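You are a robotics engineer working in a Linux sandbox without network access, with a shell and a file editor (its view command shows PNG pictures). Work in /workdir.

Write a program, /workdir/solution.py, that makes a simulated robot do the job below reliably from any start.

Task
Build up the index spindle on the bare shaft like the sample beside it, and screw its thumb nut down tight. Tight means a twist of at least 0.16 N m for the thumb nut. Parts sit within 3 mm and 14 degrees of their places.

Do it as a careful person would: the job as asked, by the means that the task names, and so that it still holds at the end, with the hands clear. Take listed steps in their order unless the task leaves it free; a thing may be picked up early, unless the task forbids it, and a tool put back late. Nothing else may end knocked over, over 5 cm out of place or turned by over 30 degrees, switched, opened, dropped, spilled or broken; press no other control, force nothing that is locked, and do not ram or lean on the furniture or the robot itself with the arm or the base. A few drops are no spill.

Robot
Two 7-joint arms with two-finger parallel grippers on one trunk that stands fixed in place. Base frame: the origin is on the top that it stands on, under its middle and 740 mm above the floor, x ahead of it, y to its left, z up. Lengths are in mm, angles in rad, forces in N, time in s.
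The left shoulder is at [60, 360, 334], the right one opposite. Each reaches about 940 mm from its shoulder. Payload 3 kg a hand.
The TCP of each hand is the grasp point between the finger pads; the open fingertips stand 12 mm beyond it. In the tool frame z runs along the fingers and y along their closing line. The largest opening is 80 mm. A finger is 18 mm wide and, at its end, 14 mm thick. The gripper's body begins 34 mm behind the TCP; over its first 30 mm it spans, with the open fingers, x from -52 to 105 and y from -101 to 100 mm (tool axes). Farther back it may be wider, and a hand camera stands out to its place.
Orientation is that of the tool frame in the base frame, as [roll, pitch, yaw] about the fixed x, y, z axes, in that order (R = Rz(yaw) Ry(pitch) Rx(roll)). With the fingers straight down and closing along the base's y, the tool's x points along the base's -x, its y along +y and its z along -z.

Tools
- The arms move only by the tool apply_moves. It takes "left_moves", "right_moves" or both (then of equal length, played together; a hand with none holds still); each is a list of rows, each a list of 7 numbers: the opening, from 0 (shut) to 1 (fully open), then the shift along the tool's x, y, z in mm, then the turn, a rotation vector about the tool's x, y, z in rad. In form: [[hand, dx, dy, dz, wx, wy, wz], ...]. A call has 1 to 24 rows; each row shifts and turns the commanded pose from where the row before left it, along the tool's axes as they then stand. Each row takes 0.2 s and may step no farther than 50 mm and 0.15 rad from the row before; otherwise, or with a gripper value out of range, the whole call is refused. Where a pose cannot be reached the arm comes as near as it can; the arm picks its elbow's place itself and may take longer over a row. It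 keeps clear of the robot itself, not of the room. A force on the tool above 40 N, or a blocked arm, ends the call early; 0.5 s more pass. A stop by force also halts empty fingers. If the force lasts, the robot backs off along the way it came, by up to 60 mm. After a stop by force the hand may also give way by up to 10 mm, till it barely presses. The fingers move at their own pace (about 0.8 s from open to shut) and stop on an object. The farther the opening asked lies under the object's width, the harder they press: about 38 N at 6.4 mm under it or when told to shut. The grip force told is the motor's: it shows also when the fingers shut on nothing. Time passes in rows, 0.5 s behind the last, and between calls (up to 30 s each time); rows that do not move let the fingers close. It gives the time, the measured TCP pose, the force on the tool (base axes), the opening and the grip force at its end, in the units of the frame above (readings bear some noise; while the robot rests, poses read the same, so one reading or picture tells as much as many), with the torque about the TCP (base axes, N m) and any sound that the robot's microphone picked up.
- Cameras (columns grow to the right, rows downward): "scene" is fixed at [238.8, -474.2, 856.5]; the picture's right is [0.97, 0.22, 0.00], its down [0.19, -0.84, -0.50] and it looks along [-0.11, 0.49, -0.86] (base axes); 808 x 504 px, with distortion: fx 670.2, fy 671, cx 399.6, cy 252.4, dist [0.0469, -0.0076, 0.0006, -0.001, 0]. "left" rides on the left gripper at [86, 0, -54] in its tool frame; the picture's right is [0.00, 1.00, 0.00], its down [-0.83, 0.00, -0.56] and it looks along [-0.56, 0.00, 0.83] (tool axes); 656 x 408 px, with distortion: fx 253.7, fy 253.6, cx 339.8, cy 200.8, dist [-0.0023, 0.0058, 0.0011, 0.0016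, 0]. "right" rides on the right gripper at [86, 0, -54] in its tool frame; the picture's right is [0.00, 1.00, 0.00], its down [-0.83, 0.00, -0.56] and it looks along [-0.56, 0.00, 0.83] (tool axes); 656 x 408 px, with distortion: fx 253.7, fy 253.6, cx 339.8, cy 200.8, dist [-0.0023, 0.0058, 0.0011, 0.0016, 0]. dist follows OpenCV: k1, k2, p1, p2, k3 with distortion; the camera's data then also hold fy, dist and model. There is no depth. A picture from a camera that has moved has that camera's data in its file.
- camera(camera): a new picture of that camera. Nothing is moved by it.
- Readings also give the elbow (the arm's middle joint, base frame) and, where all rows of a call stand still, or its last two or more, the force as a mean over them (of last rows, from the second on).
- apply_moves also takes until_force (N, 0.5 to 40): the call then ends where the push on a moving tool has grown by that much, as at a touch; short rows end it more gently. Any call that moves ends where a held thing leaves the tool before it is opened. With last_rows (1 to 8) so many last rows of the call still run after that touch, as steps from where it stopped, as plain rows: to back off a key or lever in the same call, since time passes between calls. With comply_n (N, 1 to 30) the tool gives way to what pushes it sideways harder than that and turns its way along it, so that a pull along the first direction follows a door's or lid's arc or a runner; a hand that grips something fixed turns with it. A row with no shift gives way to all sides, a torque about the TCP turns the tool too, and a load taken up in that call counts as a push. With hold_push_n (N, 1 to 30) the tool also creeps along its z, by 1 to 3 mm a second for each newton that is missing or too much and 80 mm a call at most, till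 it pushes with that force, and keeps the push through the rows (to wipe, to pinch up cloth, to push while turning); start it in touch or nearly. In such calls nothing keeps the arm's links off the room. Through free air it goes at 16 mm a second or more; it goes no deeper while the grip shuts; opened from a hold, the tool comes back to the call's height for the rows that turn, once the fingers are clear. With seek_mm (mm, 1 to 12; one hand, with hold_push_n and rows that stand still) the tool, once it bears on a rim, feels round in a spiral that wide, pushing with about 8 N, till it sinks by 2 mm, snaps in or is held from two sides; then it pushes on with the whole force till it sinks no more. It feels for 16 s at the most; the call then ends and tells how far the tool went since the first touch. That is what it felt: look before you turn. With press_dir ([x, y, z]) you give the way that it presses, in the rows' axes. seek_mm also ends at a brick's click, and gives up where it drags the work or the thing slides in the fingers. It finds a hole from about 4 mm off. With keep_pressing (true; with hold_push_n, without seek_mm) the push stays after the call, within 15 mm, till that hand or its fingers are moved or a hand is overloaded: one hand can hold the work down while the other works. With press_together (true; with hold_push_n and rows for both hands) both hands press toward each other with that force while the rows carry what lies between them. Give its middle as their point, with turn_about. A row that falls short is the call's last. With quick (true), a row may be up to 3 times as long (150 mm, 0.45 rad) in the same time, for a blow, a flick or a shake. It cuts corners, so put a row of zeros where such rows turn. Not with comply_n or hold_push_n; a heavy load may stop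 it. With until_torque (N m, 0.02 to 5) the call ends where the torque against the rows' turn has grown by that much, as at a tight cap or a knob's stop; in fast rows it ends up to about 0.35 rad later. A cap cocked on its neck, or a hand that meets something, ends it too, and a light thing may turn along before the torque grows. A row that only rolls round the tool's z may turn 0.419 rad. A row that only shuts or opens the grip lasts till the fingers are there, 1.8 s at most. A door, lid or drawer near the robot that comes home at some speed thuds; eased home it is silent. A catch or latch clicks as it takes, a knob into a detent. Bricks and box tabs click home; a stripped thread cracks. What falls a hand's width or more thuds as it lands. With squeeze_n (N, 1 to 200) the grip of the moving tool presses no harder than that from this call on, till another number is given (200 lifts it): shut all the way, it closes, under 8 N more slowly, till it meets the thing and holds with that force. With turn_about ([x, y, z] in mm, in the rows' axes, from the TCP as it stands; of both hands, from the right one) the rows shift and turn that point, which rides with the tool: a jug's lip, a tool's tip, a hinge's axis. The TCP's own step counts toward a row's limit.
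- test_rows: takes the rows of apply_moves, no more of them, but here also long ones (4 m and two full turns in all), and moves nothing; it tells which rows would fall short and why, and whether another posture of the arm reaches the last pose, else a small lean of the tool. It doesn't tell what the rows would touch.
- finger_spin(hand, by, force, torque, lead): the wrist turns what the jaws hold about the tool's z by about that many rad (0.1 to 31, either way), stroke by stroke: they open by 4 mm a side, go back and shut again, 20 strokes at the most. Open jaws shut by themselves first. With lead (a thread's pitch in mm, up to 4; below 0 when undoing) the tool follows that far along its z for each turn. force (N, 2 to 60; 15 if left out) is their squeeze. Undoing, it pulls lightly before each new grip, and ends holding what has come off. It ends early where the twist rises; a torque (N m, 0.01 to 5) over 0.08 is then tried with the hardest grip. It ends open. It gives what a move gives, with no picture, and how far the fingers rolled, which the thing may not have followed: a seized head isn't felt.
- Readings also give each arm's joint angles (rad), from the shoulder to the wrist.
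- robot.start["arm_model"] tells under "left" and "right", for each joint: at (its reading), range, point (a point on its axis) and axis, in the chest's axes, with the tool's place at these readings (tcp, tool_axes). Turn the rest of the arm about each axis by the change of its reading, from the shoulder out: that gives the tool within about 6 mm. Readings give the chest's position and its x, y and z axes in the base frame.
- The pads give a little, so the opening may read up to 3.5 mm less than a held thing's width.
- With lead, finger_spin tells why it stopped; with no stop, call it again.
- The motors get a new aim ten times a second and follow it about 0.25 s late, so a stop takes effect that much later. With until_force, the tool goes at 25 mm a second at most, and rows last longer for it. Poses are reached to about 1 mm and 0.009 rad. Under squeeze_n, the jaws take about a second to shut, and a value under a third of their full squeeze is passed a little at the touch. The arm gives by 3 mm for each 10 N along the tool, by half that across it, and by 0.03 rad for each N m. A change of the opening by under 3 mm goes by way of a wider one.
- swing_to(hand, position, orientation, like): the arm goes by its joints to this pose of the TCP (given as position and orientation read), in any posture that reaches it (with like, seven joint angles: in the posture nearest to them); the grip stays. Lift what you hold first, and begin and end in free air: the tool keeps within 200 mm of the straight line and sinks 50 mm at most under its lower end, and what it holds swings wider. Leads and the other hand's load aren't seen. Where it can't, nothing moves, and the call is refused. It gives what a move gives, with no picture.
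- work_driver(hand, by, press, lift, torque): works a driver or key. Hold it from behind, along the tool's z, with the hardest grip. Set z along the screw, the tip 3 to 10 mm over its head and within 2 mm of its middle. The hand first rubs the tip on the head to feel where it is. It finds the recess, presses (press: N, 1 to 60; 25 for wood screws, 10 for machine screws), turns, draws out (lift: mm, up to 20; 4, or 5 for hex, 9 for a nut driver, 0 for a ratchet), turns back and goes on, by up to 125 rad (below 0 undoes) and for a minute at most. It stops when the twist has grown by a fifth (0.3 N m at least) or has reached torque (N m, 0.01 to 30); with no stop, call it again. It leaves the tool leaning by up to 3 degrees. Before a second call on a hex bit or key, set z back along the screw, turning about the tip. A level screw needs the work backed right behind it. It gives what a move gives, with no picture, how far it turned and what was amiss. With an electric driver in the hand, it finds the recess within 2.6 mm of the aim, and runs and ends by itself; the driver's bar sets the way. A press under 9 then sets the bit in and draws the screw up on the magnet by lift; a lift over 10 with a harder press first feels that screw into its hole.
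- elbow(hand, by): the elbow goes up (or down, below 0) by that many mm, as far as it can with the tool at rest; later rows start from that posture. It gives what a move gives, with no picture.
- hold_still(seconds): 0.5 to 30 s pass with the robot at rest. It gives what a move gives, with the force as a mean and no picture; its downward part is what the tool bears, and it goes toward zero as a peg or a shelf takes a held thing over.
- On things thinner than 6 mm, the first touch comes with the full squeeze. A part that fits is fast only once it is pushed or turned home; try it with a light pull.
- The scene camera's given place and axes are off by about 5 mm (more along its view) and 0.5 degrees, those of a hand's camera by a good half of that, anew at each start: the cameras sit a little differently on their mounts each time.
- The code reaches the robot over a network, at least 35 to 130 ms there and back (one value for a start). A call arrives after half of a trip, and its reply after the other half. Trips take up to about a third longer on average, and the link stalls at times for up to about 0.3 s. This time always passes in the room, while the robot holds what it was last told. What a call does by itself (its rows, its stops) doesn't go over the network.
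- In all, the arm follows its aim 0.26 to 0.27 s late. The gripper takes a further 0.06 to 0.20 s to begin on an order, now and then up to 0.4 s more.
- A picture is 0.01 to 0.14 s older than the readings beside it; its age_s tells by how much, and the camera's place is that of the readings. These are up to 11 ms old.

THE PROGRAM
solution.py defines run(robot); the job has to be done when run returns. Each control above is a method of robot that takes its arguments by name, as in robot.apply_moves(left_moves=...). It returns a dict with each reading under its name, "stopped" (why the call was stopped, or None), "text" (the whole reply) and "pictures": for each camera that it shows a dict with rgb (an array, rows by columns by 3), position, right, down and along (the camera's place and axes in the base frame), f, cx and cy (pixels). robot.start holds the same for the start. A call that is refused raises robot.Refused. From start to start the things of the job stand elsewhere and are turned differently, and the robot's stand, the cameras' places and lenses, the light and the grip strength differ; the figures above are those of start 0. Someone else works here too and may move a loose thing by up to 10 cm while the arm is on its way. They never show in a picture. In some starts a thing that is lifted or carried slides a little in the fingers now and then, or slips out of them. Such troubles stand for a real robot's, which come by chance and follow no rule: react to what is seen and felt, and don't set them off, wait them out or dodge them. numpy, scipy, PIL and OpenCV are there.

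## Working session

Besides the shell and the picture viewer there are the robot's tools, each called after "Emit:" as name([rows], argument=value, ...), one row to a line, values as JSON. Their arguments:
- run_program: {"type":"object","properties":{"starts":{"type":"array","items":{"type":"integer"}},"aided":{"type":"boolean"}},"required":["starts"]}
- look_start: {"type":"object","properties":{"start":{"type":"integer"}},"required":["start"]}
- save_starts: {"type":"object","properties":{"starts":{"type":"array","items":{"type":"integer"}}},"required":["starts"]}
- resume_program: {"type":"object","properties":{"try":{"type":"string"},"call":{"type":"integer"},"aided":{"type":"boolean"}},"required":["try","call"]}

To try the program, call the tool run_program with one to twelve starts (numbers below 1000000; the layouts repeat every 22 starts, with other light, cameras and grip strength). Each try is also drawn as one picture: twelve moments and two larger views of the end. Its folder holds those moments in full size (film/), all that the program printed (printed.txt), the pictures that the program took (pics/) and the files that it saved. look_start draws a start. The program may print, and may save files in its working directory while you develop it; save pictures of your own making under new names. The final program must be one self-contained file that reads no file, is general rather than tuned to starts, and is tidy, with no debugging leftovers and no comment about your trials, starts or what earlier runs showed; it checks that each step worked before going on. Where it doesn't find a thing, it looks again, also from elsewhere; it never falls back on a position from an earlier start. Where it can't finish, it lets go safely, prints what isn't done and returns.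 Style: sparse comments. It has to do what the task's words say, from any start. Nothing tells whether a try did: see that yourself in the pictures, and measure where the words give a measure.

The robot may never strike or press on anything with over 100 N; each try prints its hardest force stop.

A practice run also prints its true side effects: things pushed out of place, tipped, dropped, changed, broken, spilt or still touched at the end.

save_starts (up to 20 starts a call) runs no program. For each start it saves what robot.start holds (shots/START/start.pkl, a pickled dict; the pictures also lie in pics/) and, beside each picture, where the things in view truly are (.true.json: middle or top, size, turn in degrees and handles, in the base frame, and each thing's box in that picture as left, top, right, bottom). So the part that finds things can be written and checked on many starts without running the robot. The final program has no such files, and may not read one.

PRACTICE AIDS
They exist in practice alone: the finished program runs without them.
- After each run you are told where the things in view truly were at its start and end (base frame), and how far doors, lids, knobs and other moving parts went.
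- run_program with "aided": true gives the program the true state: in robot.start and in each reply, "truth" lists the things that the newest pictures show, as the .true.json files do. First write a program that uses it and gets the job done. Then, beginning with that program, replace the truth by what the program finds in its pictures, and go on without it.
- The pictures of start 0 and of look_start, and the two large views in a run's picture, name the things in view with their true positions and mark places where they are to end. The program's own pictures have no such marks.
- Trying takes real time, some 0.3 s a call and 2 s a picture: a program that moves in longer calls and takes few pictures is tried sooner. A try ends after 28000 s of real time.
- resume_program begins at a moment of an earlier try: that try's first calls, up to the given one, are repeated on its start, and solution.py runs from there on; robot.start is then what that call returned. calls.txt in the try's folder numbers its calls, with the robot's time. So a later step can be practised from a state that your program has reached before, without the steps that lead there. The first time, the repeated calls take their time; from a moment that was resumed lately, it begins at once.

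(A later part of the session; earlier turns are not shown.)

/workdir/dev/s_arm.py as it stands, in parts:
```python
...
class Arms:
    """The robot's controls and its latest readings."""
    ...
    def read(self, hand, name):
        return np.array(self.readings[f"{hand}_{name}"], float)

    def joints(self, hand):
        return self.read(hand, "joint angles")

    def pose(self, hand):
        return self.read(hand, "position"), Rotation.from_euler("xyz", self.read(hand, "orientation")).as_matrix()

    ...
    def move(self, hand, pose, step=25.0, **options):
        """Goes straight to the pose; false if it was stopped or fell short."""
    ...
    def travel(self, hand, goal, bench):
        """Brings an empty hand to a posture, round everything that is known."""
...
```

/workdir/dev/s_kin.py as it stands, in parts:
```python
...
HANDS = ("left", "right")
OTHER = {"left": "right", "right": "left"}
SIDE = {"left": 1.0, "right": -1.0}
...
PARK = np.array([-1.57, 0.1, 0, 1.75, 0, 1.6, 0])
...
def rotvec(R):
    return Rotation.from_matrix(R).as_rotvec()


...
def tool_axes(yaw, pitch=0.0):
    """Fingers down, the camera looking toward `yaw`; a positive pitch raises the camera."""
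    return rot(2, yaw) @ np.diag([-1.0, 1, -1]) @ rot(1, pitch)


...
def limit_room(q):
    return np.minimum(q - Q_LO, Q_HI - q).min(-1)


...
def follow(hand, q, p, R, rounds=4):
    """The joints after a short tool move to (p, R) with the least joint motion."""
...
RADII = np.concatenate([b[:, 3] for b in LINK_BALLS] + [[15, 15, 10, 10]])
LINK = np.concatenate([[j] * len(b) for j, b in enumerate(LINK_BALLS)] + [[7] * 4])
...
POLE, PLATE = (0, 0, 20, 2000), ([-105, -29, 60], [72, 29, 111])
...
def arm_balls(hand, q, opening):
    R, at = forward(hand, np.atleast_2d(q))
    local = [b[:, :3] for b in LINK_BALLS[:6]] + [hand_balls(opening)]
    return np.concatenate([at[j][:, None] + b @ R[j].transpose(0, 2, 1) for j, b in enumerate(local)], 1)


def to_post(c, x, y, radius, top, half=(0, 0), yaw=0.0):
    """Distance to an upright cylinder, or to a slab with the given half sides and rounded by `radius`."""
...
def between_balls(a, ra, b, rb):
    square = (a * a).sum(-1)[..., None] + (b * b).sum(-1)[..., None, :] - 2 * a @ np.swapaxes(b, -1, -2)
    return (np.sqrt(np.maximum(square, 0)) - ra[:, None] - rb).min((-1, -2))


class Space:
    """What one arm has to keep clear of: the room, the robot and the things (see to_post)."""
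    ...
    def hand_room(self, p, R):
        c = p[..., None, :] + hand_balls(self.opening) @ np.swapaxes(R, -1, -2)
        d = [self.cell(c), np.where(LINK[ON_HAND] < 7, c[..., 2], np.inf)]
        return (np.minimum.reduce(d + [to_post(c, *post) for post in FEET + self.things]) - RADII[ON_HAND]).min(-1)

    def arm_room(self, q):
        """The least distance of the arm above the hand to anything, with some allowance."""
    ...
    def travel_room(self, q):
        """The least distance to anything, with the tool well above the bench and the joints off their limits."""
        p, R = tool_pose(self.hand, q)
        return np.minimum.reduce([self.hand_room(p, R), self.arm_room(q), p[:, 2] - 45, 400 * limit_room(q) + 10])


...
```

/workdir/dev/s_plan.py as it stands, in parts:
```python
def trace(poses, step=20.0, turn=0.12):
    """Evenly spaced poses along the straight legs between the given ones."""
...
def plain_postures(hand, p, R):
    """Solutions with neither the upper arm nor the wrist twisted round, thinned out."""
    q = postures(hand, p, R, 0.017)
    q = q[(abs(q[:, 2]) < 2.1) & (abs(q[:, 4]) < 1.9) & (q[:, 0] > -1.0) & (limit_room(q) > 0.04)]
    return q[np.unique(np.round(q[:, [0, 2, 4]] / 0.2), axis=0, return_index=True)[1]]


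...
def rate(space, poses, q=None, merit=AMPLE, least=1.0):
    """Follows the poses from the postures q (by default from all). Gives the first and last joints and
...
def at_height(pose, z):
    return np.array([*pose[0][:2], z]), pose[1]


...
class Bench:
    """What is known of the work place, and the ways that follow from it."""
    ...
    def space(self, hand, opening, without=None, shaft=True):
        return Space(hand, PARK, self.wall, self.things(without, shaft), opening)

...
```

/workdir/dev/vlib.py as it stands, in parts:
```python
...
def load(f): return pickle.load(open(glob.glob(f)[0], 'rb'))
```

View /workdir/runs/013_start1/film.png

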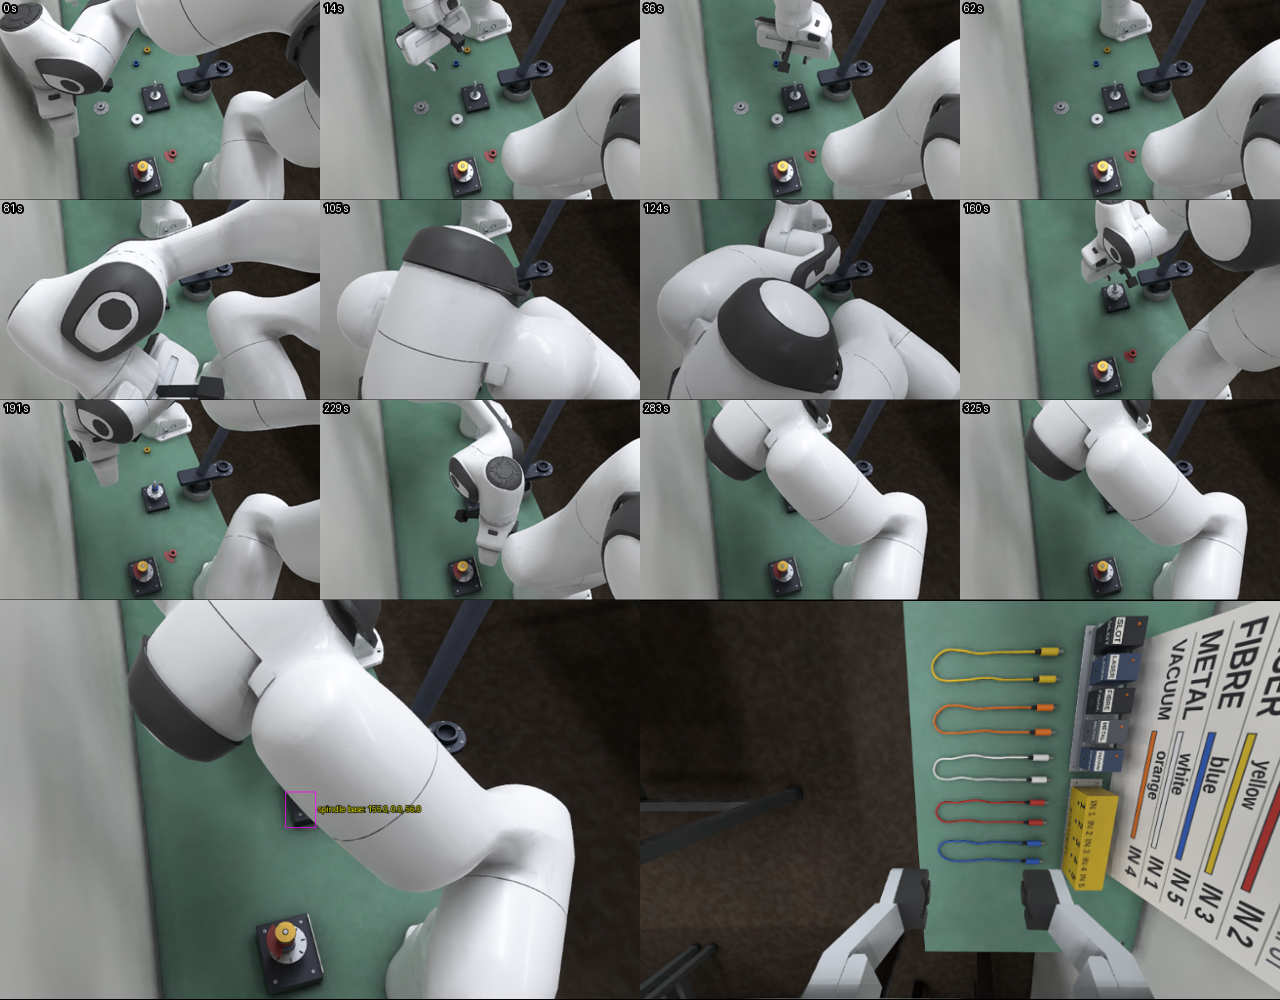

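```bash
cd /workdir/dev; cat > e8.py <<'E'

np.set_printoptions(suppress=True, precision=2, linewidth=200)
def run(robot):
    a=Arms(robot); h='left'; print(a.pose(h)[0], a.joints(h), a.joints('right'))
    p,R=a.pose(h); q=a.joints(h)
    c=arm_balls(h,q,44)[0]; o=arm_balls('right',a.joints('right'),80)[0]
    d=np.linalg.norm(c[:,None]-o,axis=-1)-RADII[:,None]-RADII; i,j=np.unravel_index(d.argmin(),d.shape); print(d.min(),LINK[i],c[i],LINK[j],o[j])
    print('col',(to_post(c,60,-360,58,334)-RADII).min(), LINK[(to_post(c,60,-360,58,334)-RADII).argmin()])
    for v in ([0,0,-50],[0,-20,0],[-20,0,0],[0,0,30],[130-p[0],-229-p[1],65-p[2]]):
        n=10; print(v, robot.test_rows(left_moves=[[.5,*(R.T@v/n),0,0,0]]*n)['text'][:330])
    try: robot.swing_to(hand=h,position=[130,-229,65],orientation=a.read(h,'orientation').tolist(),like=q.tolist())
    except robot.Refused as e: print(e)
E
cat s_kin.py s_plan.py s_arm.py e8.py > ../solution.py; cat t_probe.py; cat e7.py; grep -n "swing" ../runs/013_start1/calls.txt | tail -8
```

```text
exec(open('s_kin.py').read())
import pickle,re,collections
np.set_printoptions(suppress=True, precision=0, linewidth=200)
out=pickle.load(open('../runs/012_start2/probe.pkl','rb'))
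def parts(h,q,oq):
    c=arm_balls(h,q,80)[0]; o=arm_balls(OTHER[h],oq,80)[0]; cam=np.zeros(len(c),bool); i=np.flatnonzero(LINK==6)[0]; cam[i+4:i+7]=True
    m=(LINK>=1)&~cam; far=(LINK>=4)&~cam; near=LINK<=1
    def base(k): x,y,z=SHOULDER[k]; return np.minimum.reduce([to_cylinder(c, x - 4, y, 76, 75), to_box(c, [x - 155, y - 95, -50], [x + 30, y + 95, 16]), to_box(c, [x - 140, y - 80, -50], [x + 20, y + 80, 75]),to_cylinder(c,x,y,58,z)])-RADII
    return dict(pole=(to_cylinder(c,0,0,20,2000)-RADII)[m].min(), plate=(to_box(c,[-105,-29,88],[72,29,111])-RADII)[m].min(), foot=(to_cylinder(c,0,0,51,50)-RADII)[m].min(),
      other=min(base(OTHER[h])[m].min(),between_balls(c[m],RADII[m],o,RADII)), own=min(base(h)[far].min(),between_balls(c[far],RADII[far],c[near],RADII[near])))
S=collections.defaultdict(list); passed=collections.defaultdict(list)
for h,q0,oq,p0,R0,t,R,n,txt in out:
    m=re.search(r'\(row (\d+): (.*?); short by ([\d.]+)',txt); w=rotvec(R0.T@R)
    f=(int(m[1])/n-float(m[3])/np.linalg.norm(t-p0)) if m else min(n,24)/n
    q=q0
    for s in np.linspace(0,f,30): q=follow(h,q,p0+s*(t-p0),R0@turned(s*w),2)
    if limit_room(q)<-0.03: S['lim'].append(0); continue
    d=parts(h,q,oq); S[m[2] if m else 'ok'].append(list(d.values()))
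for k,v in S.items():
    if k=='lim': print(k,len(v)); continue
    v=np.array(v); print(k,len(v),'min',v.min(0))
    if 'meet' in k:
        j=0 if 'body' in k else 3 if 'other' in k else 4; print(np.sort(v[:,j]))
def run(robot):
    x = X(robot); x.cyl = [(155, 50, 8, 112), (155, 50, 64, 22), (265, 305, 64, 22), (265, 305, 30, 112)]
    rng = np.random.default_rng(1); out = []
    for h in HANDS:
        x.sw(OTHER[h], PARK); s = SIDE[h]
        for k in range(14):
            while True:
                p = rng.uniform([60, -170, 130], [220, 170, 150]); R = tool_axes(rng.uniform(-np.pi, np.pi))
                Q = plain_postures(h, p, R)
                if not len(Q): continue
                q = Q[rng.integers(len(Q))]
                if x.space(h).travel_room(q)[0] > 22 and x.sw(h, q): break
            p0, R0 = x.pose(h); q0 = x.J(h)
            for j in range(16):
                t = [np.array([60, -s * 330, 0]), np.array([0, 0, 0]), np.array([60, -s * 300, 0]), np.array([60, s * 300, 0])][j % 4] + rng.uniform([-100, -40, 10], [100, 40, 60])
                R = turned(rng.normal(size=3) * [.15, .15, .3]) @ R0
                rows = x.rows(h, t, R, step=20, frm=(p0, R0))[:24]
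                n = len(x.rows(h, t, R, step=20, frm=(p0, R0)))
                txt = robot.test_rows(**{h + '_moves': rows})['text']
                out.append((h, q0, x.J(OTHER[h]), p0, R0, t, R, n, txt))
    pickle.dump(out, open('probe.pkl', 'wb'))
187:187 268.5 s swing_to
188:188 270.0 s swing_to
189:189 271.8 s swing_to
190:190 273.7 s swing_to
192:192 277.5 s swing_to
194:194 279.5 s swing_to
195:195 280.4 s swing_to
196:196 281.2 s swing_to
```

Emit:
resume_program(try="013_start1", call=203, aided=true)

```text
start 1: the program ran to its end; ended at 292 s after 6 calls; force stops 0; side effects: none; picture: runs/014_start1/film.png
truly, at the start (base frame, mm): toothed pulley middle [235.0, 69.0, 10.0], turned 19.0 degrees; slotted disc middle [347.0, -16.0, 7.0], turned 33.0 degrees; shaft spacer middle [187.0, -174.0, 7.0], turned -140.0 degrees; sensor flag middle [159.0, 214.0, 7.0], turned -68.0 degrees; thumb nut middle [130.0, -229.0, 7.0], turned 86.0 degrees; spindle base middle [155.0, 0.0, 56.0], turned -90.0 degrees
truly, at the end (base frame, mm): slotted disc middle [155.0, 0.0, 63.0], turned -91.0 degrees; spindle base middle [155.0, 0.0, 56.0], turned -90.0 degrees
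[ 143.9 -222.8   70.3] [ 0.62  0.78  0.83  2.   -0.87  0.78 -0.78] [-1.52  0.09 -0.05  1.76  0.01  1.59 -0.  ]
25.011470076475575 5 [ 138.65 -226.82  312.31] 1 [ 134.89 -355.97  334.  ]
col 37.28697255532788 6
[0, 0, -50] left hand would fall short: row 2, 3, 4, 5, 6, 7, 8, 9, 10 (row 2: the arm would meet the robot's body; short by 5.0 mm and 0.0 rad; no clear posture reaches the last pose from here; it does with the tool turned by [-0.244, -0.105, 0.0] rad about the base axes)
[0, -20, 0] every row is in reach
[-20, 0, 0] every row is in reach
[0, 0, 30] every row is in reach
[np.float64(-13.900000000000006), np.float64(-6.199999999999989), np.float64(-5.299999999999997)] every row is in reach
it found no way there; nothing moved
```

```bash
cd /workdir/dev; cat > e8.py <<'E'

import re, pickle
np.set_printoptions(suppress=True, precision=2, linewidth=200)
def run(robot):
    a=Arms(robot); h='left'
    a.move(h, at_height(a.pose(h),150)); p,R=a.pose(h); q=a.joints(h); yaw0=np.arctan2(-R[1,0],-R[0,0]); print('yaw',np.degrees(yaw0), 'pitch',R[2,0])
    out=[]
    for yaw in (yaw0, np.radians(-90 if yaw0<0 else 90)):
        print('yaw',np.degrees(yaw)); R1=tool_axes(yaw)
        for y in (-140,-170,-200,-230,-260,-300):
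            line=[]
            for x in (60,100,140,180,220,260,300):
                t=np.array([x,y,150.])
                rows=[[.5,*(R.T@(t-p)),*rotvec(R.T@R1)]]+[[.5,0,0,6,0,0,0]]*23
                txt=robot.test_rows(left_moves=rows)['text']; m=re.search(r'\(row (\d+): (.*?); short by ([\d.]+)',txt)
                z=150-6*(int(m[1])-1)+float(m[3]) if m else 0
                line.append('  ---' if not m else '   up' if m[1]=='1' else '%4d%s'%(z,'b' if 'body' in m[2] else 'o' if 'other' in m[2] else 'l'))
            print(y,' '.join(line))
E
cat s_kin.py s_plan.py s_arm.py e8.py > ../solution.py
```

```text
(no output)
```

Emit:
resume_program(try="013_start1", call=203, aided=true)

```text
start 1: the program ran to its end; ended at 302 s after 85 calls; force stops 0; side effects: none; picture: runs/015_start1/film.png
truly, at the start (base frame, mm): toothed pulley middle [235.0, 69.0, 10.0], turned 19.0 degrees; slotted disc middle [347.0, -16.0, 7.0], turned 33.0 degrees; shaft spacer middle [187.0, -174.0, 7.0], turned -140.0 degrees; sensor flag middle [159.0, 214.0, 7.0], turned -68.0 degrees; thumb nut middle [130.0, -229.0, 7.0], turned 86.0 degrees; spindle base middle [155.0, 0.0, 56.0], turned -90.0 degrees
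truly, at the end (base frame, mm): slotted disc middle [155.0, 0.0, 63.0], turned -91.0 degrees; thumb nut middle [130.0, -229.0, 7.0], turned 86.0 degrees; spindle base middle [155.0, 0.0, 56.0], turned -90.0 degrees
yaw -158.39949112356797 pitch 0.023997696066354296
yaw -158.39949112356797
-140   ---   ---   ---   ---   ---   ---   ---
-170  119b   ---   ---   ---   ---   ---   ---
-200    up  119b   ---   ---   ---   ---   ---
-230    up    up  108b   ---   ---   ---   ---
-260    up    up    up    up   ---   ---   ---
-300    up    up    up    up    up    up   ---
yaw -90.0
-140   ---   ---   ---   ---   ---   ---   ---
-170   ---   ---   ---   ---   ---   ---   ---
-200   ---   ---   ---   ---   ---   ---   ---
-230  108b  108b  108b   ---   ---   ---   ---
-260    up    up    up    up  107b   ---   ---
-300    up    up    up    up    up    up   ---
```

```bash
cd /workdir/dev; cat > e8.py <<'E'

import re, pickle
np.set_printoptions(suppress=True, precision=2, linewidth=200)
def run(robot):
    a=Arms(robot); b=Bench(); rng=np.random.default_rng(0); out=[]
    for h in HANDS:
        a.travel(OTHER[h],PARK,b); s=SIDE[h]
        for own in (0,1):
          for yaw0 in np.radians([0,120,240]):
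            p=np.array([200,s*(60 if own else -60),190.]); sp=b.space(h,44)
            Q=np.concatenate([plain_postures(h,p,tool_axes(yaw0+d)) for d in (0,.3,-.3)]); r=sp.travel_room(Q)
            q=Q[np.argmax(np.minimum(r,25)-10*abs(Q[:,2])-10*abs(Q[:,4])-3*abs(Q[:,6]+.8))]
            if not a.travel(h,q,b): print('fail',h,own,yaw0); continue
            p0,R0=a.pose(h); q0=a.joints(h); n=0
            for k in range(3000):
                ang=rng.uniform(-1.95,0.1); d=rng.uniform(110,235)
                t=np.array([60+d*np.cos(ang),(360+d*np.sin(ang))*(s if own else -s),rng.uniform(15,60)])
                R=tool_axes(yaw0+rng.uniform(-1.1,1.1),rng.choice([0,0,rng.uniform(-.4,.6)]))
                side=rng.random()<.5
                t0=t+([70*np.cos(ang),70*np.sin(ang)*(s if own else -s),0] if side else np.array([0,0,140]))
                _,q1,m=rate(Space(h,PARK,600,[],44),[(p0,R0),(t0,R)],q0[None],least=-15)
                if not np.isfinite(m[0]): continue
                rows=[[.55,*(R0.T@(t0-p0)),*rotvec(R0.T@R)]]+[[.55,*(R.T@(t-t0)/23),0,0,0]]*23
                txt=robot.test_rows(**{h+'_moves':rows})['text']
                out.append((h,own,q0,a.joints(OTHER[h]),p0,R0,t0,t,R,txt)); n+=1
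                if n>=(40 if own else 70): break
    pickle.dump(out,open('probe.pkl','wb')); print(len(out))
E
cat s_kin.py s_plan.py s_arm.py e8.py > ../solution.py
```

```text
(no output)
```

Emit:
run_program(starts=[2], aided=true)

```text
start 2: the program ran to its end; ended at 186 s after 695 calls; force stops 0; side effects: none; picture: runs/016_start2/film.png
truly, at the start (base frame, mm): toothed pulley middle [221.0, -146.0, 10.0], turned 48.0 degrees; slotted disc middle [269.0, 90.0, 7.0], turned 66.0 degrees; shaft spacer middle [144.0, 191.0, 7.0], turned 148.0 degrees; sensor flag middle [201.0, 182.0, 7.0], turned -84.0 degrees; thumb nut middle [290.0, -41.0, 7.0], turned 3.0 degrees; spindle base middle [155.0, 50.0, 56.0], turned -90.0 degrees
truly, at the end (base frame, mm): toothed pulley middle [221.0, -146.0, 10.0], turned 48.0 degrees; slotted disc middle [269.0, 90.0, 7.0], turned 66.0 degrees; thumb nut middle [290.0, -41.0, 7.0], turned 3.0 degrees; spindle base middle [155.0, 50.0, 56.0], turned -90.0 degrees
660
```

```bash
cd /workdir/dev; cat > t_probe2.py <<'E'
exec(open('s_kin.py').read()+open('s_plan.py').read())
import pickle,re,collections
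np.set_printoptions(suppress=True, precision=1, linewidth=200)
out=pickle.load(open('../runs/016_start2/probe.pkl','rb'))
D=[]
for h,own,q0,oq,p0,R0,t0,t,R,txt in out:
    m=re.search(r'\(row (\d+): (.*?); short by ([\d.]+)',txt)
    if m and m[1]=='1': D.append(dict(why='first '+m[2],own=own)); continue
    L=np.linalg.norm(t-t0); f=(int(m[1])-1)/23-float(m[3])/L if m else 1
    p=t0+f*(t-t0); q=q0
    for pose in trace([(p0,R0),(t0,R),(p,R)]): q=follow(h,q,*pose,2)
    D.append(dict(why=m[2] if m else 'ok',own=own,h=h,p=p,R=R,q=q,oq=oq,dir=(t-t0)/L))
print(collections.Counter((d['own'],d['why']) for d in D))
pickle.dump(D,open('/tmp/D.pkl','wb'))
D=[d for d in D if 'p' in d]
for d in D:
    sp=Space(d['h'],d['oq'],600,[],44); d['room']=sp.arm_room(d['q'][None])[0]; d['hr']=sp.hand_room(d['p'],d['R'])
for own in (0,1):
  for why in sorted({d['why'] for d in D}):
    v=np.array([[d['room'],d['hr'],limit_room(d['q'])] for d in D if d['why']==why and d['own']==own])
    if len(v): print(own,why,len(v),'arm',np.percentile(v[:,0],[0,25,50,75,100]),'hand',np.percentile(v[:,1],[0,25,50,75,100]), 'unpredicted',((v[:,0]>1)&(v[:,1]>.5)&(v[:,2]>.04)).sum())
E
python3 t_probe2.py
```

```text
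Counter({(0, 'ok'): 179, (0, "the arm would meet the robot's body"): 154, (1, 'ok'): 121, (1, "the arm would meet the robot's body"): 37, (0, "first the arm would meet the robot's body"): 32, (0, 'first the arm would meet the other arm'): 32, (1, 'joint 4 at its end (1 is at the shoulder)'): 31, (0, 'the arm would meet the other arm'): 21, (1, 'joint 4, 7 at its end (1 is at the shoulder)'): 18, (1, "first the arm would meet the robot's body"): 18, (1, 'joint 1, 4 at its end (1 is at the shoulder)'): 4, (1, 'first joint 4, 7 at its end (1 is at the shoulder)'): 4, (1, 'first joint 3, 7 at its end (1 is at the shoulder)'): 3, (1, 'first joint 4 at its end (1 is at the shoulder)'): 3, (0, 'first the arm is stretched'): 2, (1, 'joint 3, 4, 7 at its end (1 is at the shoulder)'): 1})
0 ok 179 arm [-58.1   8.4  24.7  36.7  63.7] hand [11.5 39.  48.2 56.8 82.8] unpredicted 141
0 the arm would meet the other arm 21 arm [-36.5  -8.9  -2.   10.5  51.8] hand [ 6.7 24.6 34.7 44.3 84.7] unpredicted 6
0 the arm would meet the robot's body 154 arm [-35.9   2.5  16.4  27.1  50.2] hand [11.8 27.8 33.1 37.9 48.6] unpredicted 115
1 joint 1, 4 at its end (1 is at the shoulder) 4 arm [ 9.4 23.8 31.1 34.3 36.2] hand [33.9 52.3 63.  68.8 72.5] unpredicted 0
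1 joint 3, 4, 7 at its end (1 is at the shoulder) 1 arm [72. 72. 72. 72. 72.] hand [17.9 17.9 17.9 17.9 17.9] unpredicted 0
1 joint 4 at its end (1 is at the shoulder) 31 arm [-27.1  11.7  33.4  41.5  73.5] hand [18.9 41.6 47.5 64.5 85.1] unpredicted 0
1 joint 4, 7 at its end (1 is at the shoulder) 18 arm [ 0.1 24.9 37.1 57.9 77.1] hand [-4.  43.3 54.6 63.2 85.6] unpredicted 0
1 ok 121 arm [-28.   18.3  28.5  44.   68.8] hand [-0.2 34.8 46.2 55.1 84.8] unpredicted 25
1 the arm would meet the robot's body 37 arm [-7.1 11.8 29.7 44.6 74.3] hand [ 18.   28.2  33.3  36.8 156.7] unpredicted 6
```

```bash
cd /workdir/dev; cat > t_probe3.py <<'E'
exec(open('s_kin.py').read()+open('s_plan.py').read())
import pickle,itertools
np.set_printoptions(suppress=True, precision=1, linewidth=200)
D=[d for d in pickle.load(open('/tmp/D.pkl','rb')) if 'p' in d]
i0=np.flatnonzero(LINK==6)[0]; cam=np.zeros(len(LINK),bool); cam[i0+4:i0+7]=True
for d in D:
    c=arm_balls(d['h'],d['q'],44)[0]; s=SIDE[d['h']]*(1 if d['own'] else -1); d['c']=c-[60,360*s,0]
    d['near']=np.linalg.norm(d['p'][:2]-[60,360*s])
B=[d for d in D if 'body' in d['why']]; O=[d for d in D if d['why']=='ok']
for usecam in (0,1):
  m=(LINK>=5)&(~cam|bool(usecam))
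  CB=np.array([d['c'][m] for d in B]); CO=np.array([d['c'][m] for d in O]); res=[]
  for cx,hx,hy,top in itertools.product((-60,-40,-30,-20,-10,0),(0,20,40,60),(0,20,40,60),(130,140,150)):
    for r in range(20,120,4):
        b=(to_post(CB,cx,0,r,top,(hx,hy))-RADII[m]).min(1)
        if (b>0).sum()<=6:
            o=(to_post(CO,cx,0,r,top,(hx,hy))-RADII[m]).min(1); res.append(((o<0).sum(),b.std().round(1),cx,hx,hy,r,top,np.sort(b)[[0,20,95,-7,-5,-3,-1]])); break
  for r in sorted(res,key=lambda r:r[0])[:6]: print(usecam,r)
print('other arm stops')
for d in D:
    if 'other' in d['why']:
        c=arm_balls(d['h'],d['q'],44)[0]; o=arm_balls(OTHER[d['h']],d['oq'],80)[0]
        e=np.linalg.norm(c[:,None]-o,axis=-1)-RADII[:,None]-RADII; i,j=np.unravel_index(e.argmin(),e.shape); k=to_post(d['c'],0,0,58,334)-RADII
        print(d['h'],d['p'],'%.0f'%e.min(),LINK[i],LINK[j],c[i].round(),o[j].round(),'col %.0f'%k.min(),LINK[k.argmin()],d['c'][k.argmin()].round())
E
python3 t_probe3.py
```

```text
other arm stops
left [ 138.  -216.9  163. ] 32 6 0 [  85. -266.  251.] [  15. -363.  264.] col 7 6 [ 25.  94. 251.]
left [ 247.4 -338.5   49. ] 70 5 1 [ 267. -265.  261.] [ 135. -355.  334.] col 44 6 [120.  24. 133.]
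left [ 200.9 -298.3   46. ] 70 5 1 [ 260. -257.  259.] [ 135. -355.  334.] col 44 6 [ 95.  77. 143.]
left [ 255.  -330.    50.5] 13 5 1 [ 239. -317.  292.] [ 135. -355.  334.] col 43 6 [124.  30. 174.]
left [ 248.6 -364.3   57.8] 13 5 1 [ 249. -364.  300.] [ 135. -355.  334.] col 42 6 [127. -41. 146.]
left [ 199.1 -330.1   94. ] 45 5 1 [ 252. -294.  264.] [ 135. -355.  334.] col 9 6 [ 87.  -6. 182.]
left [ 206.8 -330.7   28.1] 14 5 1 [ 234. -343.  268.] [ 135. -355.  334.] col 43 6 [120.  41.  86.]
left [ 102.8 -208.5  196.4] 6 6 1 [ 107. -272.  324.] [ 135. -355.  334.] col 7 6 [ -5.  98. 284.]
left [ 267.6 -277.9  172.6] 14 5 1 [ 218. -272.  347.] [ 135. -355.  334.] col 75 5 [158.  88. 347.]
left [ 102.1 -196.3  128.3] 49 6 0 [ 103. -268.  216.] [  15. -363.  264.] col 10 6 [ 43.  92. 216.]
left [  86.4 -210.8  164.5] 25 6 1 [ 117. -279.  250.] [ 135. -355.  334.] col 7 6 [ 51.  70. 218.]
left [ 211.8 -280.8   57.3] 6 5 1 [ 212. -281.  299.] [ 135. -355.  334.] col 54 6 [127.  53. 111.]
left [ 241.8 -370.8   45.2] 12 5 1 [ 242. -371.  287.] [ 135. -355.  334.] col 65 5 [156.  74. 252.]
left [ 231.9 -289.4  170.2] 15 5 1 [ 232. -289.  352.] [ 135. -355.  334.] col 67 6 [136.  65. 224.]
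left [ 210.1 -291.9   37.5] 6 5 1 [ 210. -292.  280.] [ 135. -355.  334.] col 51 6 [ 91. 109. 126.]
left [ 199.2 -283.7   38.7] 4 5 1 [ 199. -284.  281.] [ 135. -355.  334.] col 45 6 [103.  77.  93.]
right [217.6 290.6  52.6] 5 5 0 [218. 291. 295.] [135. 353. 334.] col 25 6 [ 98. -46. 181.]
right [254.  347.3  19.2] -22 4 0 [151. 291. 226.] [105. 355. 264.] col 3 4 [ 91. -69. 226.]
right [220.4 311.2  33. ] 6 5 0 [220. 311. 275.] [135. 352. 334.] col 27 4 [  67. -121.  240.]
right [226.1 300.4  49.5] 8 5 0 [226. 300. 291.] [135. 352. 334.] col 26 4 [  65. -121.  256.]
right [262.3 353.8  39.6] -18 4 0 [165. 290. 247.] [105. 355. 264.] col 15 4 [105. -70. 247.]
```

```bash
cd /workdir/dev; cat > t_probe3.py <<'E'
exec(open('s_kin.py').read()+open('s_plan.py').read())
import pickle,itertools
np.set_printoptions(suppress=True, precision=1, linewidth=200)
D=[d for d in pickle.load(open('/tmp/D.pkl','rb')) if 'p' in d]
i0=np.flatnonzero(LINK==6)[0]; cam=np.zeros(len(LINK),bool); cam[i0+4:i0+7]=True
for d in D:
    c=arm_balls(d['h'],d['q'],44)[0]; s=SIDE[d['h']]*(1 if d['own'] else -1); d['c']=c-[60,360*s,0]; d['a']=c
B=[d for d in D if 'body' in d['why']]; O=[d for d in D if d['why']=='ok']
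m=(LINK>=5)&~cam
for d in B:
    k=to_post(d['c'][m],0,0,100,145)-RADII[m]; pole=to_post(d['a'],*POLE)-RADII
    if k.min()>8: print(d['h'],d['own'],d['p'],'%.0f'%k.min(),'pole %.0f'%pole.min(),LINK[pole.argmin()],d['a'][pole.argmin()].round(), 'R',d['R'][:,0])
B=[d for d in B if (to_post(d['c'][m],0,0,100,145)-RADII[m]).min()<25]
for usecam in (0,1):
  m=(LINK>=5)&(~cam|bool(usecam))
  CB=np.array([d['c'][m] for d in B]); CO=np.array([d['c'][m] for d in O]); res=[]
  for cx,hx,hy,top in itertools.product((-60,-40,-30,-20,-10,0),(0,20,40,60),(0,20,40,60),(130,140,150)):
    for r in range(20,130,3):
        b=(to_post(CB,cx,0,r,top,(hx,hy))-RADII[m]).min(1)
        if (b>0).sum()<=6:
            o=(to_post(CO,cx,0,r,top,(hx,hy))-RADII[m]).min(1); res.append(((o<0).sum(),b.std().round(1),cx,hx,hy,r,top,np.sort(b)[[0,20,95,-7,-5,-3,-1]])); break
  for r in sorted(res,key=lambda r:r[0])[:6]: print(usecam,r)
E
python3 t_probe3.py
```

```text
left 0 [ 122.9 -189.8  117.6] 11 pole 37 3 [114.   8. 496.] R [-1.  -0.2 -0.1]
left 0 [ 271.1 -359.    49.1] 52 pole 35 2 [102.  48. 437.] R [-1.  0.  0.]
left 0 [ 153.4 -214.2   25.3] 25 pole 53 3 [121.  50. 525.] R [-0.9 -0.4  0.3]
left 0 [  48.2 -161.4  179.7] 69 pole 7 3 [ 65.  54. 545.] R [-0.9 -0.4  0. ]
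left 0 [ 204.2 -221.    31. ] 18 pole 42 3 [112.  41. 522.] R [-1.  -0.3  0. ]
left 0 [ 270.3 -324.    37.9] 49 pole 39 2 [101.  58. 464.] R [-1.  -0.2  0. ]
left 0 [ 164.9 -226.6   25.2] 8 pole 72 2 [116.  93. 523.] R [-0.9  0.1  0.4]
left 0 [ 238.5 -284.5   59.2] 27 pole 48 2 [ 93.  84. 515.] R [-1.   0.2  0. ]
left 0 [ 224.6 -247.1  108.8] 10 pole 67 3 [128.  65. 560.] R [-0.8  0.6  0. ]
left 0 [ 120.8 -178.   116.9] 10 pole 35 3 [111.  18. 497.] R [ 0.8 -0.6  0. ]
left 0 [ 103.7 -151.5   15.8] 43 pole 28 3 [ 81.  67. 538.] R [-0.3 -1.   0. ]
left 0 [ 168.8 -181.9  111.1] 8 pole 44 3 [120.  12. 489.] R [ 0.9 -0.1  0.4]
left 0 [ 122.8 -156.3   58.2] 55 pole 46 3 [ 85.  90. 566.] R [-0.2 -1.   0. ]
left 0 [ 198.9 -249.4  116.5] 10 pole 55 3 [108.  77. 569.] R [ 0.2 -1.   0.2]
left 0 [ 172.6 -192.4   95.8] 67 pole 56 3 [ 98.  90. 577.] R [-0.3 -0.9  0. ]
left 0 [ 100.9 -180.9  118. ] 9 pole 21 3 [ 97.  16. 498.] R [1.  0.2 0. ]
left 1 [193.4 191.5  15.7] 33 pole 147 6 [142. 141. 104.] R [-0.7  0.7  0. ]
left 1 [124.5 161.3  18. ] 29 pole 83 6 [ 66. 119. 106.] R [-0.6  0.8  0. ]
left 1 [111.6 193.2  15.6] 49 pole 90 6 [ 75. 122.  96.] R [-0.6  0.7  0.4]
left 1 [223.6 179.1  20.8] 52 pole 162 6 [162. 142. 109.] R [ 0.5 -0.9  0. ]
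left 1 [180.1 182.7  59.1] 73 pole 126 6 [124. 129. 142.] R [ 0.3 -0.9 -0.3]
left 1 [264.1 227.4  21.7] 55 pole 208 2 [160. 236. 625.] R [ 0.8 -0.6  0. ]
left 1 [251.2 245.6 148.8] 93 pole 229 0 [ 10. 304. 334.] R [ 0.9 -0.5 -0.2]
left 1 [287.6 265.   40.7] 83 pole 205 2 [129. 250. 639.] R [ 0.7 -0.7 -0.1]
left 1 [174.1 180.   40.4] 51 pole 129 6 [113. 142. 128.] R [-0.5  0.9  0. ]
left 1 [171.  182.   31.4] 32 pole 140 6 [101. 165. 119.] R [-0.2  1.   0. ]
right 0 [254.3 276.8  23.3] 34 pole 26 2 [ 77. -68. 490.] R [-1.   0.1  0. ]
right 0 [198.9 201.9  43.6] 38 pole 42 2 [  47. -109.  551.] R [-0.8  0.5  0. ]
right 0 [215.3 214.4  26.3] 37 pole 27 2 [ 47. -93. 530.] R [-0.6  0.8  0. ]
right 0 [144.4 239.  159. ] 19 pole 79 2 [  65. -142.  583.] R [-0.9  0.1  0.5]
right 0 [191.8 228.9  76.7] 66 pole 59 2 [  65. -120.  562.] R [-0.8  0.5  0.2]
right 0 [182.4 197.   29.9] 22 pole 38 2 [  43. -107.  547.] R [-0.9  0.5  0. ]
right 0 [175.  183.   28.7] 34 pole 39 3 [115. -13. 505.] R [-0.7  0.7  0. ]
right 0 [136.1 211.3  96.2] 8 pole 21 4 [ 74.  44. 438.] R [-0.9  0.4  0. ]
right 0 [190.5 208.9  58.4] 32 pole 47 2 [  46. -116.  558.] R [-0.9  0.4  0. ]
right 0 [245.7 247.6  34.3] 44 pole 22 2 [ 58. -80. 511.] R [-0.8  0.5 -0.1]
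right 0 [191.7 191.3  18.9] 37 pole 34 2 [  44. -102.  541.] R [-0.8  0.6  0. ]
right 0 [ 36.2 170.1 130.1] 10 pole 26 4 [ 75.  52. 482.] R [-0.8 -0.2  0.5]
right 0 [221.6 256.  117. ] 11 pole 52 2 [  57. -116.  559.] R [-0.2 -1.   0. ]
right 0 [169.6 186.   44.9] 31 pole 44 4 [ 77.  62. 356.] R [-0.2  1.   0. ]
right 0 [151.8 192.1  48.8] 29 pole 26 4 [ 62.  52. 354.] R [0.  1.  0.1]
right 0 [193.1 257.4  51.6] 15 pole 54 2 [  82. -103.  542.] R [-0.2  1.   0.2]
right 0 [182.  215.2 101.2] 47 pole 53 4 [108.  49. 440.] R [-0.2  1.   0. ]
right 0 [192.8 217.8 116.4] 10 pole 56 4 [110.  50. 452.] R [0.9 0.4 0. ]
right 0 [170.2 220.5 125.5] 9 pole 42 3 [109. -49. 559.] R [0.5 0.7 0.5]
right 0 [135.1 160.4  43.1] 49 pole 10 4 [ 55.  35. 357.] R [-0.4  0.9  0. ]
right 0 [162.7 186.   16.1] 18 pole 44 4 [ 74.  65. 330.] R [-0.1  1.   0. ]
right 0 [173.6 163.3  34.8] 30 pole 43 4 [ 72.  66. 349.] R [-0.5  0.9 -0.2]
right 1 [ 219.4 -215.7   50.5] 45 pole 163 4 [ 102. -213.  258.] R [-0.9 -0.4  0. ]
right 1 [ 245.9 -347.3  170.2] 59 pole 224 1 [  15. -300.  334.] R [-0.5 -0.7  0.5]
right 1 [ 102.9 -151.3   27.3] 41 pole 78 6 [  36. -126.  115.] R [-0.4 -0.9  0. ]
right 1 [ 161.6 -181.4   17.6] 48 pole 118 6 [ 106. -134.  105.] R [-0.5 -0.8  0.1]
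right 1 [  90.1 -199.5   32.2] 40 pole 35 5 [ 51. -92. 245.] R [ 0.3 -0.8  0.5]
right 1 [  -0.2 -161.3   45. ] 35 pole 82 6 [  59. -121.  133.] R [ 0.6 -0.8  0. ]
right 1 [ 285.8 -331.8   26.6] 77 pole 223 1 [  17. -299.  334.] R [ 0.9  0.3 -0.2]
right 1 [ 132.3 -124.7   59. ] 99 pole 53 6 [ 73. -67. 175.] R [-0.2  1.  -0.2]
right 1 [ 169.7 -170.4  140. ] 88 pole 105 6 [117. -95. 249.] R [-0.1  1.  -0.3]
0 (np.int64(106), np.float64(13.8), -60, 60, 40, 101, 150, array([-50.8, -37.3, -17.9,  -0.1,   0.3,   0.7,   1.1]))
0 (np.int64(106), np.float64(13.8), -40, 40, 40, 101, 150, array([-50.8, -37.3, -17.9,  -0.1,   0.3,   0.7,   1.1]))
0 (np.int64(106), np.float64(13.8), -20, 20, 40, 101, 150, array([-50.8, -37.3, -17.9,  -0.1,   0.3,   0.7,   1.1]))
0 (np.int64(111), np.float64(15.8), -30, 20, 40, 110, 150, array([-57.4, -43.7, -18. ,  -0.1,   0.3,   1. ,   1.3]))
0 (np.int64(111), np.float64(15.5), -10, 0, 40, 110, 150, array([-57.4, -43.6, -18. ,  -0.1,   0.3,   1. ,   1.3]))
0 (np.int64(112), np.float64(13.4), -60, 40, 20, 128, 150, array([-53.3, -39.6, -18.1,  -0.2,   0. ,   0.7,   1.1]))
1 (np.int64(132), np.float64(13.7), -60, 60, 40, 101, 150, array([-50.8, -38.5, -18.4,  -0.1,   0.3,   0.7,   1.1]))
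1 (np.int64(132), np.float64(13.7), -40, 40, 40, 101, 150, array([-50.8, -38.5, -18.4,  -0.1,   0.3,   0.7,   1.1]))
1 (np.int64(132), np.float64(13.7), -20, 20, 40, 101, 150, array([-50.8, -38.5, -18.4,  -0.1,   0.3,   0.7,   1.1]))
1 (np.int64(138), np.float64(13.5), -60, 40, 20, 128, 150, array([-53.3, -40.3, -18.6,  -0.2,   0. ,   0.7,   1.1]))
1 (np.int64(138), np.float64(13.5), -40, 20, 20, 128, 150, array([-53.3, -40.3, -18.6,  -0.2,   0. ,   0.7,   1.1]))
1 (np.int64(138), np.float64(13.3), -20, 0, 20, 128, 150, array([-53.3, -40.3, -18.6,  -0.2,   0. ,   0.7,   1.1]))
```

```bash
cd /workdir/dev; cat > t_probe4.py <<'E'
exec(open('s_kin.py').read()+open('s_plan.py').read())
import pickle,itertools
from scipy.optimize import differential_evolution
np.set_printoptions(suppress=True, precision=1, linewidth=200)
D=[d for d in pickle.load(open('/tmp/D.pkl','rb')) if 'p' in d and ('body' in d['why'] or d['why']=='ok' or 'joint' in d['why'])]
P=np.array([d['p']-[60,360*SIDE[d['h']]*(1 if d['own'] else -1),0] for d in D]); R=np.array([d['R'] for d in D]); stop=np.array(['body' in d['why'] for d in D])
def edges(lo,hi,n):
    pts=[]
    for ax in range(3):
        for c in itertools.product((0,1),repeat=2):
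            for t in np.linspace(0,1,n[ax]):
                f=list(c); f.insert(ax,t); pts.append(np.array(lo)+np.array(f)*(np.array(hi)-lo))
    return np.array(pts)
U1=edges([0,0,0],[1,1,1],(3,13,3)); U2=edges([0,0,0],[1,1,1],(4,3,2))
def clear(v):
    cx,hx,hy,r,top,bx,by0,by1,bz,kx,ky,kz=v
    pts=np.vstack([np.array([-bx,-by0,-126])+U1*[2*bx,by0+by1,126-bz],np.array([-kx,-ky,-100])+U2*[kx,2*ky,100-kz]])
    c=P[:,None]+pts@R.transpose(0,2,1)
    return to_post(c,cx,0,r,top,(hx+1e-6,hy)).min(1)
def cost(v):
    d=clear(v); return (np.clip(-d[~stop],0,6)/6).sum()+(np.clip(abs(d[stop]-2)-2,0,10)/10).sum()
B=[(-60,10),(0,80),(0,80),(20,120),(125,165),(15,45),(90,115),(90,115),(20,45),(30,65),(5,60),(20,50)]
r=differential_evolution(cost,B,maxiter=70,popsize=10,seed=int(__import__('sys').argv[1]),polish=False)
print(r.fun,r.x); d=clear(r.x); print('stop',np.sort(d[stop]).round()); print('ok',np.sort(d[~stop])[:30])
E
(OMP_NUM_THREADS=1 python3 t_probe4.py 1 >/tmp/a.txt &); OMP_NUM_THREADS=1 python3 t_probe4.py 2; sleep 3; cat /tmp/a.txt
```

```text
59.744311017961394 [ -2.    8.    6.1  94.  146.7  16.1 101.1  99.2  31.5  49.6  21.3  30.5]
stop [-7. -7. -6. -4. -2. -2. -2. -2. -2. -2. -2. -1. -1. -1. -1. -1. -1. -1. -1. -1. -1. -0. -0. -0.  0.  0.  0.  0.  0.  0.  0.  0.  0.  1.  1.  1.  1.  1.  1.  1.  1.  1.  1.  1.  1.  1.  1.  1.  1.
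  1.  1.  1.  1.  1.  1.  1.  1.  1.  1.  2.  2.  2.  2.  2.  2.  2.  2.  2.  2.  2.  2.  2.  2.  2.  2.  2.  2.  2.  2.  2.  2.  3.  3.  3.  3.  3.  3.  3.  3.  3.  3.  3.  3.  3.  3.  3.  3.  3.
  3.  3.  3.  3.  3.  3.  3.  3.  3.  4.  4.  4.  4.  4.  4.  4.  4.  4.  4.  5.  5.  5.  5.  5.  5.  5.  5.  5.  5.  5.  5.  5.  5.  6.  6.  6.  6.  7.  7.  7.  9.  9. 12. 12. 17. 24. 38. 39. 41.
 42. 45. 47. 48. 51. 54. 60. 61. 62. 64. 65. 66. 68. 69. 72. 74. 77. 78. 79. 79. 81. 82. 82. 84. 85. 87. 89. 89. 89. 90. 90. 91. 91. 92. 92. 93. 94. 95. 95. 95. 95. 95. 96. 97.]
ok [-2.4 -0.7 -0.1  2.   2.4  2.4  3.5  3.9  4.1  4.3  5.4  5.7  5.7  5.9  7.   7.4  7.7  8.2  8.3  8.3  8.5  8.6  8.8  8.8  8.9  9.3  9.5  9.5  9.6 10.2]
```

```bash
cd /workdir/dev; sed -e '/^r=differential/,$d' t_probe4.py > t_probe5.py; cat >> t_probe5.py <<'E'
d=clear([-2,8,6.1,94,146.7,16.1,101.1,99.2,31.5,49.6,21.3,30.5])
rows=[]
for x,e,s in zip(D,d,stop):
    c=arm_balls(x['h'],x['q'],44)[0]; pole=to_post(c,*POLE)-RADII; near,far=LINK<=1,LINK>=4
    cb=c-[60,360*SIDE[x['h']],0]; ob=to_post(cb,0,0,100,147)-RADII; ob[(LINK<2)|(LINK>5)]=999
    rows.append((s,x['own'],e,[pole[LINK==k].min() for k in (1,2,3,4,5)],between_balls(c[far],RADII[far],c[near],RADII[near]),(to_post(cb[far],0,0,58,334)-RADII[far]).min(),ob.min(),x))
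print('own stops'); 
for r in rows:
    if r[0] and r[1] and r[2]>10: print('%.0f self %.0f col %.0f base %.0f'%(r[2],*r[4:7]), 'pole %.0f'%min(r[3]), r[7]['q'], 'lim %.2f'%limit_room(r[7]['q']))
print('cross stops')
for r in sorted([r for r in rows if r[0] and not r[1] and r[2]>10],key=lambda r:min(r[3])): print(r[7]['h'][0],'%.0f'%r[2],np.round(r[3]), r[7]['q'])
print('ok pole',np.sort([min(r[3]) for r in rows if not r[0] and not r[1]]).round())
E
python3 t_probe5.py
```

```text
own stops
95 self 29 col 16 base 28 pole 154 [ 0.8  0.3  0.1  3.2  0.1 -0.3  0. ] lim -0.13
81 self 27 col 12 base 29 pole 105 [ 1.3  0.3 -0.   3.2 -0.  -0.3  0.3] lim -0.15
60 self 65 col 43 base 61 pole 115 [ 1.2  0.2  0.1  3.1  0.5  0.3 -0.1] lim -0.03
89 self 52 col 45 base 46 pole 167 [ 0.7  0.2  0.2  3.1  0.2 -0.2 -3.5] lim -0.07
72 self 87 col 92 base 119 pole 165 [ 1.1 -0.  -0.1  3.1 -0.2  0.5 -3.2] lim -0.02
91 self 46 col 38 base 42 pole 208 [ 0.4  0.3  0.3  3.1  0.4 -0.2 -3.5] lim -0.07
90 self 69 col 82 base 188 pole 279 [ 0.7 -0.6 -0.3  3.1 -0.2  0.8 -3. ] lim -0.07
93 self 54 col 65 base 79 pole 205 [ 0.8  0.1 -0.3  3.1  0.1  0.  -3.6] lim -0.06
95 self 34 col 17 base 52 pole 162 [ 1.2  0.1 -0.2  3.2 -0.1 -0.2  0.1] lim -0.19
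82 self 27 col 14 base 42 pole 151 [ 1.1  0.2 -0.1  3.2 -0.  -0.2 -0.3] lim -0.18
89 self 23 col 19 base 62 pole 163 [ 0.4  0.   0.3  3.2  0.1 -0.1  0.2] lim -0.20
64 self 53 col 66 base 190 pole 224 [ 0.6 -0.7 -0.4  3.1 -0.6  1.2 -0.2] lim -0.05
92 self 8 col 5 base 36 pole 113 [ 1.7  0.2 -0.5  3.2 -0.4 -0.3  0.5] lim -0.15
91 self 42 col 31 base 44 pole 144 [ 1.1  0.2 -0.1  3.2 -0.1 -0.1  0.1] lim -0.12
39 self 23 col 44 base 72 pole 35 [ 1.   0.1  0.4  3.1 -0.6  0.5  0.1] lim -0.04
78 self -3 col 8 base 55 pole 91 [ 2.4  0.1 -0.6  3.2 -0.2 -0.2 -0.1] lim -0.20
82 self 66 col 76 base 80 pole 223 [ 0.6  0.2 -0.3  3.1  0.4  0.1 -3.5] lim -0.02
97 self 73 col 76 base 103 pole 74 [ 1.3 -0.  -0.   3.1 -0.4  0.3 -3.3] lim -0.01
79 self 65 col 74 base 171 pole 116 [ 1.2 -0.5 -0.1  3.1 -0.3  0.8 -3.5] lim -0.07
cross stops
l 65 [254. 156.   7.  30.  17.] [ 1.3  0.2  0.3  2.3 -0.1  0.7  2. ]
r 94 [189.  68.  47.  10.  85.] [ 1.3  0.5  0.1  2.3 -0.1  0.4 -3.6]
l 47 [174.  52.  19.  76.  59.] [ 1.4  0.6  0.1  2.2 -0.2  0.4 -2.8]
r 92 [142.  22.  70. 104. 204.] [ 1.4  0.7 -0.1  1.8  0.1  0.6  1.8]
r 87 [138.  26.  92. 130. 231.] [ 1.3  0.8 -0.1  1.7  0.1  0.6  1.4]
r 54 [181.  60.  51.  26. 100.] [ 1.3  0.5  0.1  2.2 -0.   0.3 -3.3]
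r 89 [151.  27.  55.  76. 160.] [ 1.4  0.7 -0.1  2.   0.2  0.5  2.2]
l 95 [180.  58.  28.  70.  51.] [ 1.3  0.5  0.1  2.3 -0.2  0.3 -3.3]
r 90 [157.  34.  48.  55. 131.] [ 1.4  0.6 -0.1  2.1  0.1  0.4  1.9]
l 95 [132.  35.  66. 229. 297.] [ 1.2  1.   0.1  1.2 -0.1  0.9  1.3]
r 12 [159.  36.  54.  54. 131.] [ 1.4  0.6  0.   2.1 -0.   0.4 -3.1]
r 69 [162.  38.  46.  51. 129.] [ 1.4  0.6 -0.1  2.1  0.1  0.4  1.8]
r 24 [154.  38.  87. 100. 190.] [ 1.3  0.7  0.1  1.8 -0.1  0.6 -3.6]
r 85 [164.  41.  39.  40. 114.] [ 1.5  0.6 -0.1  2.2  0.1  0.4  2. ]
l 96 [140.  39.  65. 217. 270.] [ 1.2  0.9  0.   1.5 -0.   0.8  1.5]
l 42 [176.  55.  40. 128. 112.] [ 1.3  0.6  0.1  2.1 -0.2  0.4 -3.2]
l 12 [165.  47.  42. 147. 146.] [ 1.3  0.7  0.1  2.  -0.1  0.5 -1.6]
r 84 [165.  42.  53.  61. 143.] [ 1.4  0.6 -0.1  2.1  0.1  0.5  1.8]
l 61 [166.  47.  42. 151. 155.] [ 1.3  0.6  0.   2.  -0.1  0.5  1.7]
r 79 [172.  50.  53.  43. 131.] [ 1.4  0.6  0.   2.1 -0.3  0.7 -3.6]
r 45 [164.  43.  67.  62. 136.] [ 1.3  0.6  0.1  2.1 -0.1  0.4 -3.4]
r 66 [168.  46.  60.  44. 117.] [ 1.3  0.6  0.   2.2 -0.1  0.4 -3.4]
r 74 [180.  59.  61.  44. 121.] [ 1.3  0.5  0.   2.2 -0.1  0.4 -3.5]
l 95 [201.  82.  46.  82.  64.] [ 1.3  0.4  0.2  2.3 -0.2  0.4 -3.4]
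r 62 [170.  47.  51.  57. 143.] [ 1.4  0.6 -0.1  2.1  0.1  0.5  1.7]
l 48 [160.  48.  58. 189. 222.] [ 1.2  0.7  0.1  1.7 -0.1  0.7  1.2]
r 51 [191.  70.  59.  53. 144.] [ 1.3  0.5  0.   2.1 -0.   0.6 -3.6]
l 38 [178.  62.  53. 127. 124.] [1.2 0.6 0.2 2.1 0.4 0.4 1.4]
r 17 [171.  54.  85.  84. 162.] [ 1.2  0.6  0.1  2.  -0.   0.4 -3.6]
l 77 [204.  85.  56. 126. 117.] [ 1.2  0.4  0.1  2.2 -0.1  0.5 -3.6]
r 68 [179.  59.  72.  85. 159.] [1.3 0.5 0.  2.  0.4 0.5 1.5]
r 41 [198.  79.  79. 101. 186.] [1.3 0.5 0.1 1.9 0.6 1.  1. ]
ok pole [-12.  -5.  -2.  -2.  -0.  -0.   1.   1.   3.   4.   5.   6.   6.   6.   7.   8.   9.   9.  10.  11.  11.  11.  11.  12.  12.  15.  15.  16.  17.  17.  18.  18.  18.  18.  18.  19.  19.  19.  19.
  20.  20.  21.  21.  22.  23.  23.  23.  23.  24.  24.  24.  24.  26.  26.  26.  27.  27.  27.  27.  28.  28.  29.  29.  31.  31.  32.  32.  32.  32.  32.  33.  34.  34.  34.  34.  34.  34.  34.
  35.  35.  35.  36.  36.  36.  36.  36.  36.  37.  38.  39.  39.  39.  39.  39.  39.  40.  41.  41.  41.  42.  42.  42.  42.  42.  42.  42.  42.  42.  43.  43.  43.  43.  44.  44.  44.  44.  44.
  45.  45.  45.  45.  46.  46.  47.  47.  47.  48.  48.  48.  48.  48.  49.  49.  49.  49.  50.  50.  51.  51.  52.  52.  53.  54.  54.  55.  55.  55.  56.  56.  56.  57.  57.  57.  58.  58.  59.
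  59.  60.  61.  62.  62.  62.  62.  62.  63.  63.  63.  63.  64.  64.  64.  65.  67.  69.  72.  77.  78.  80.  94.]
```

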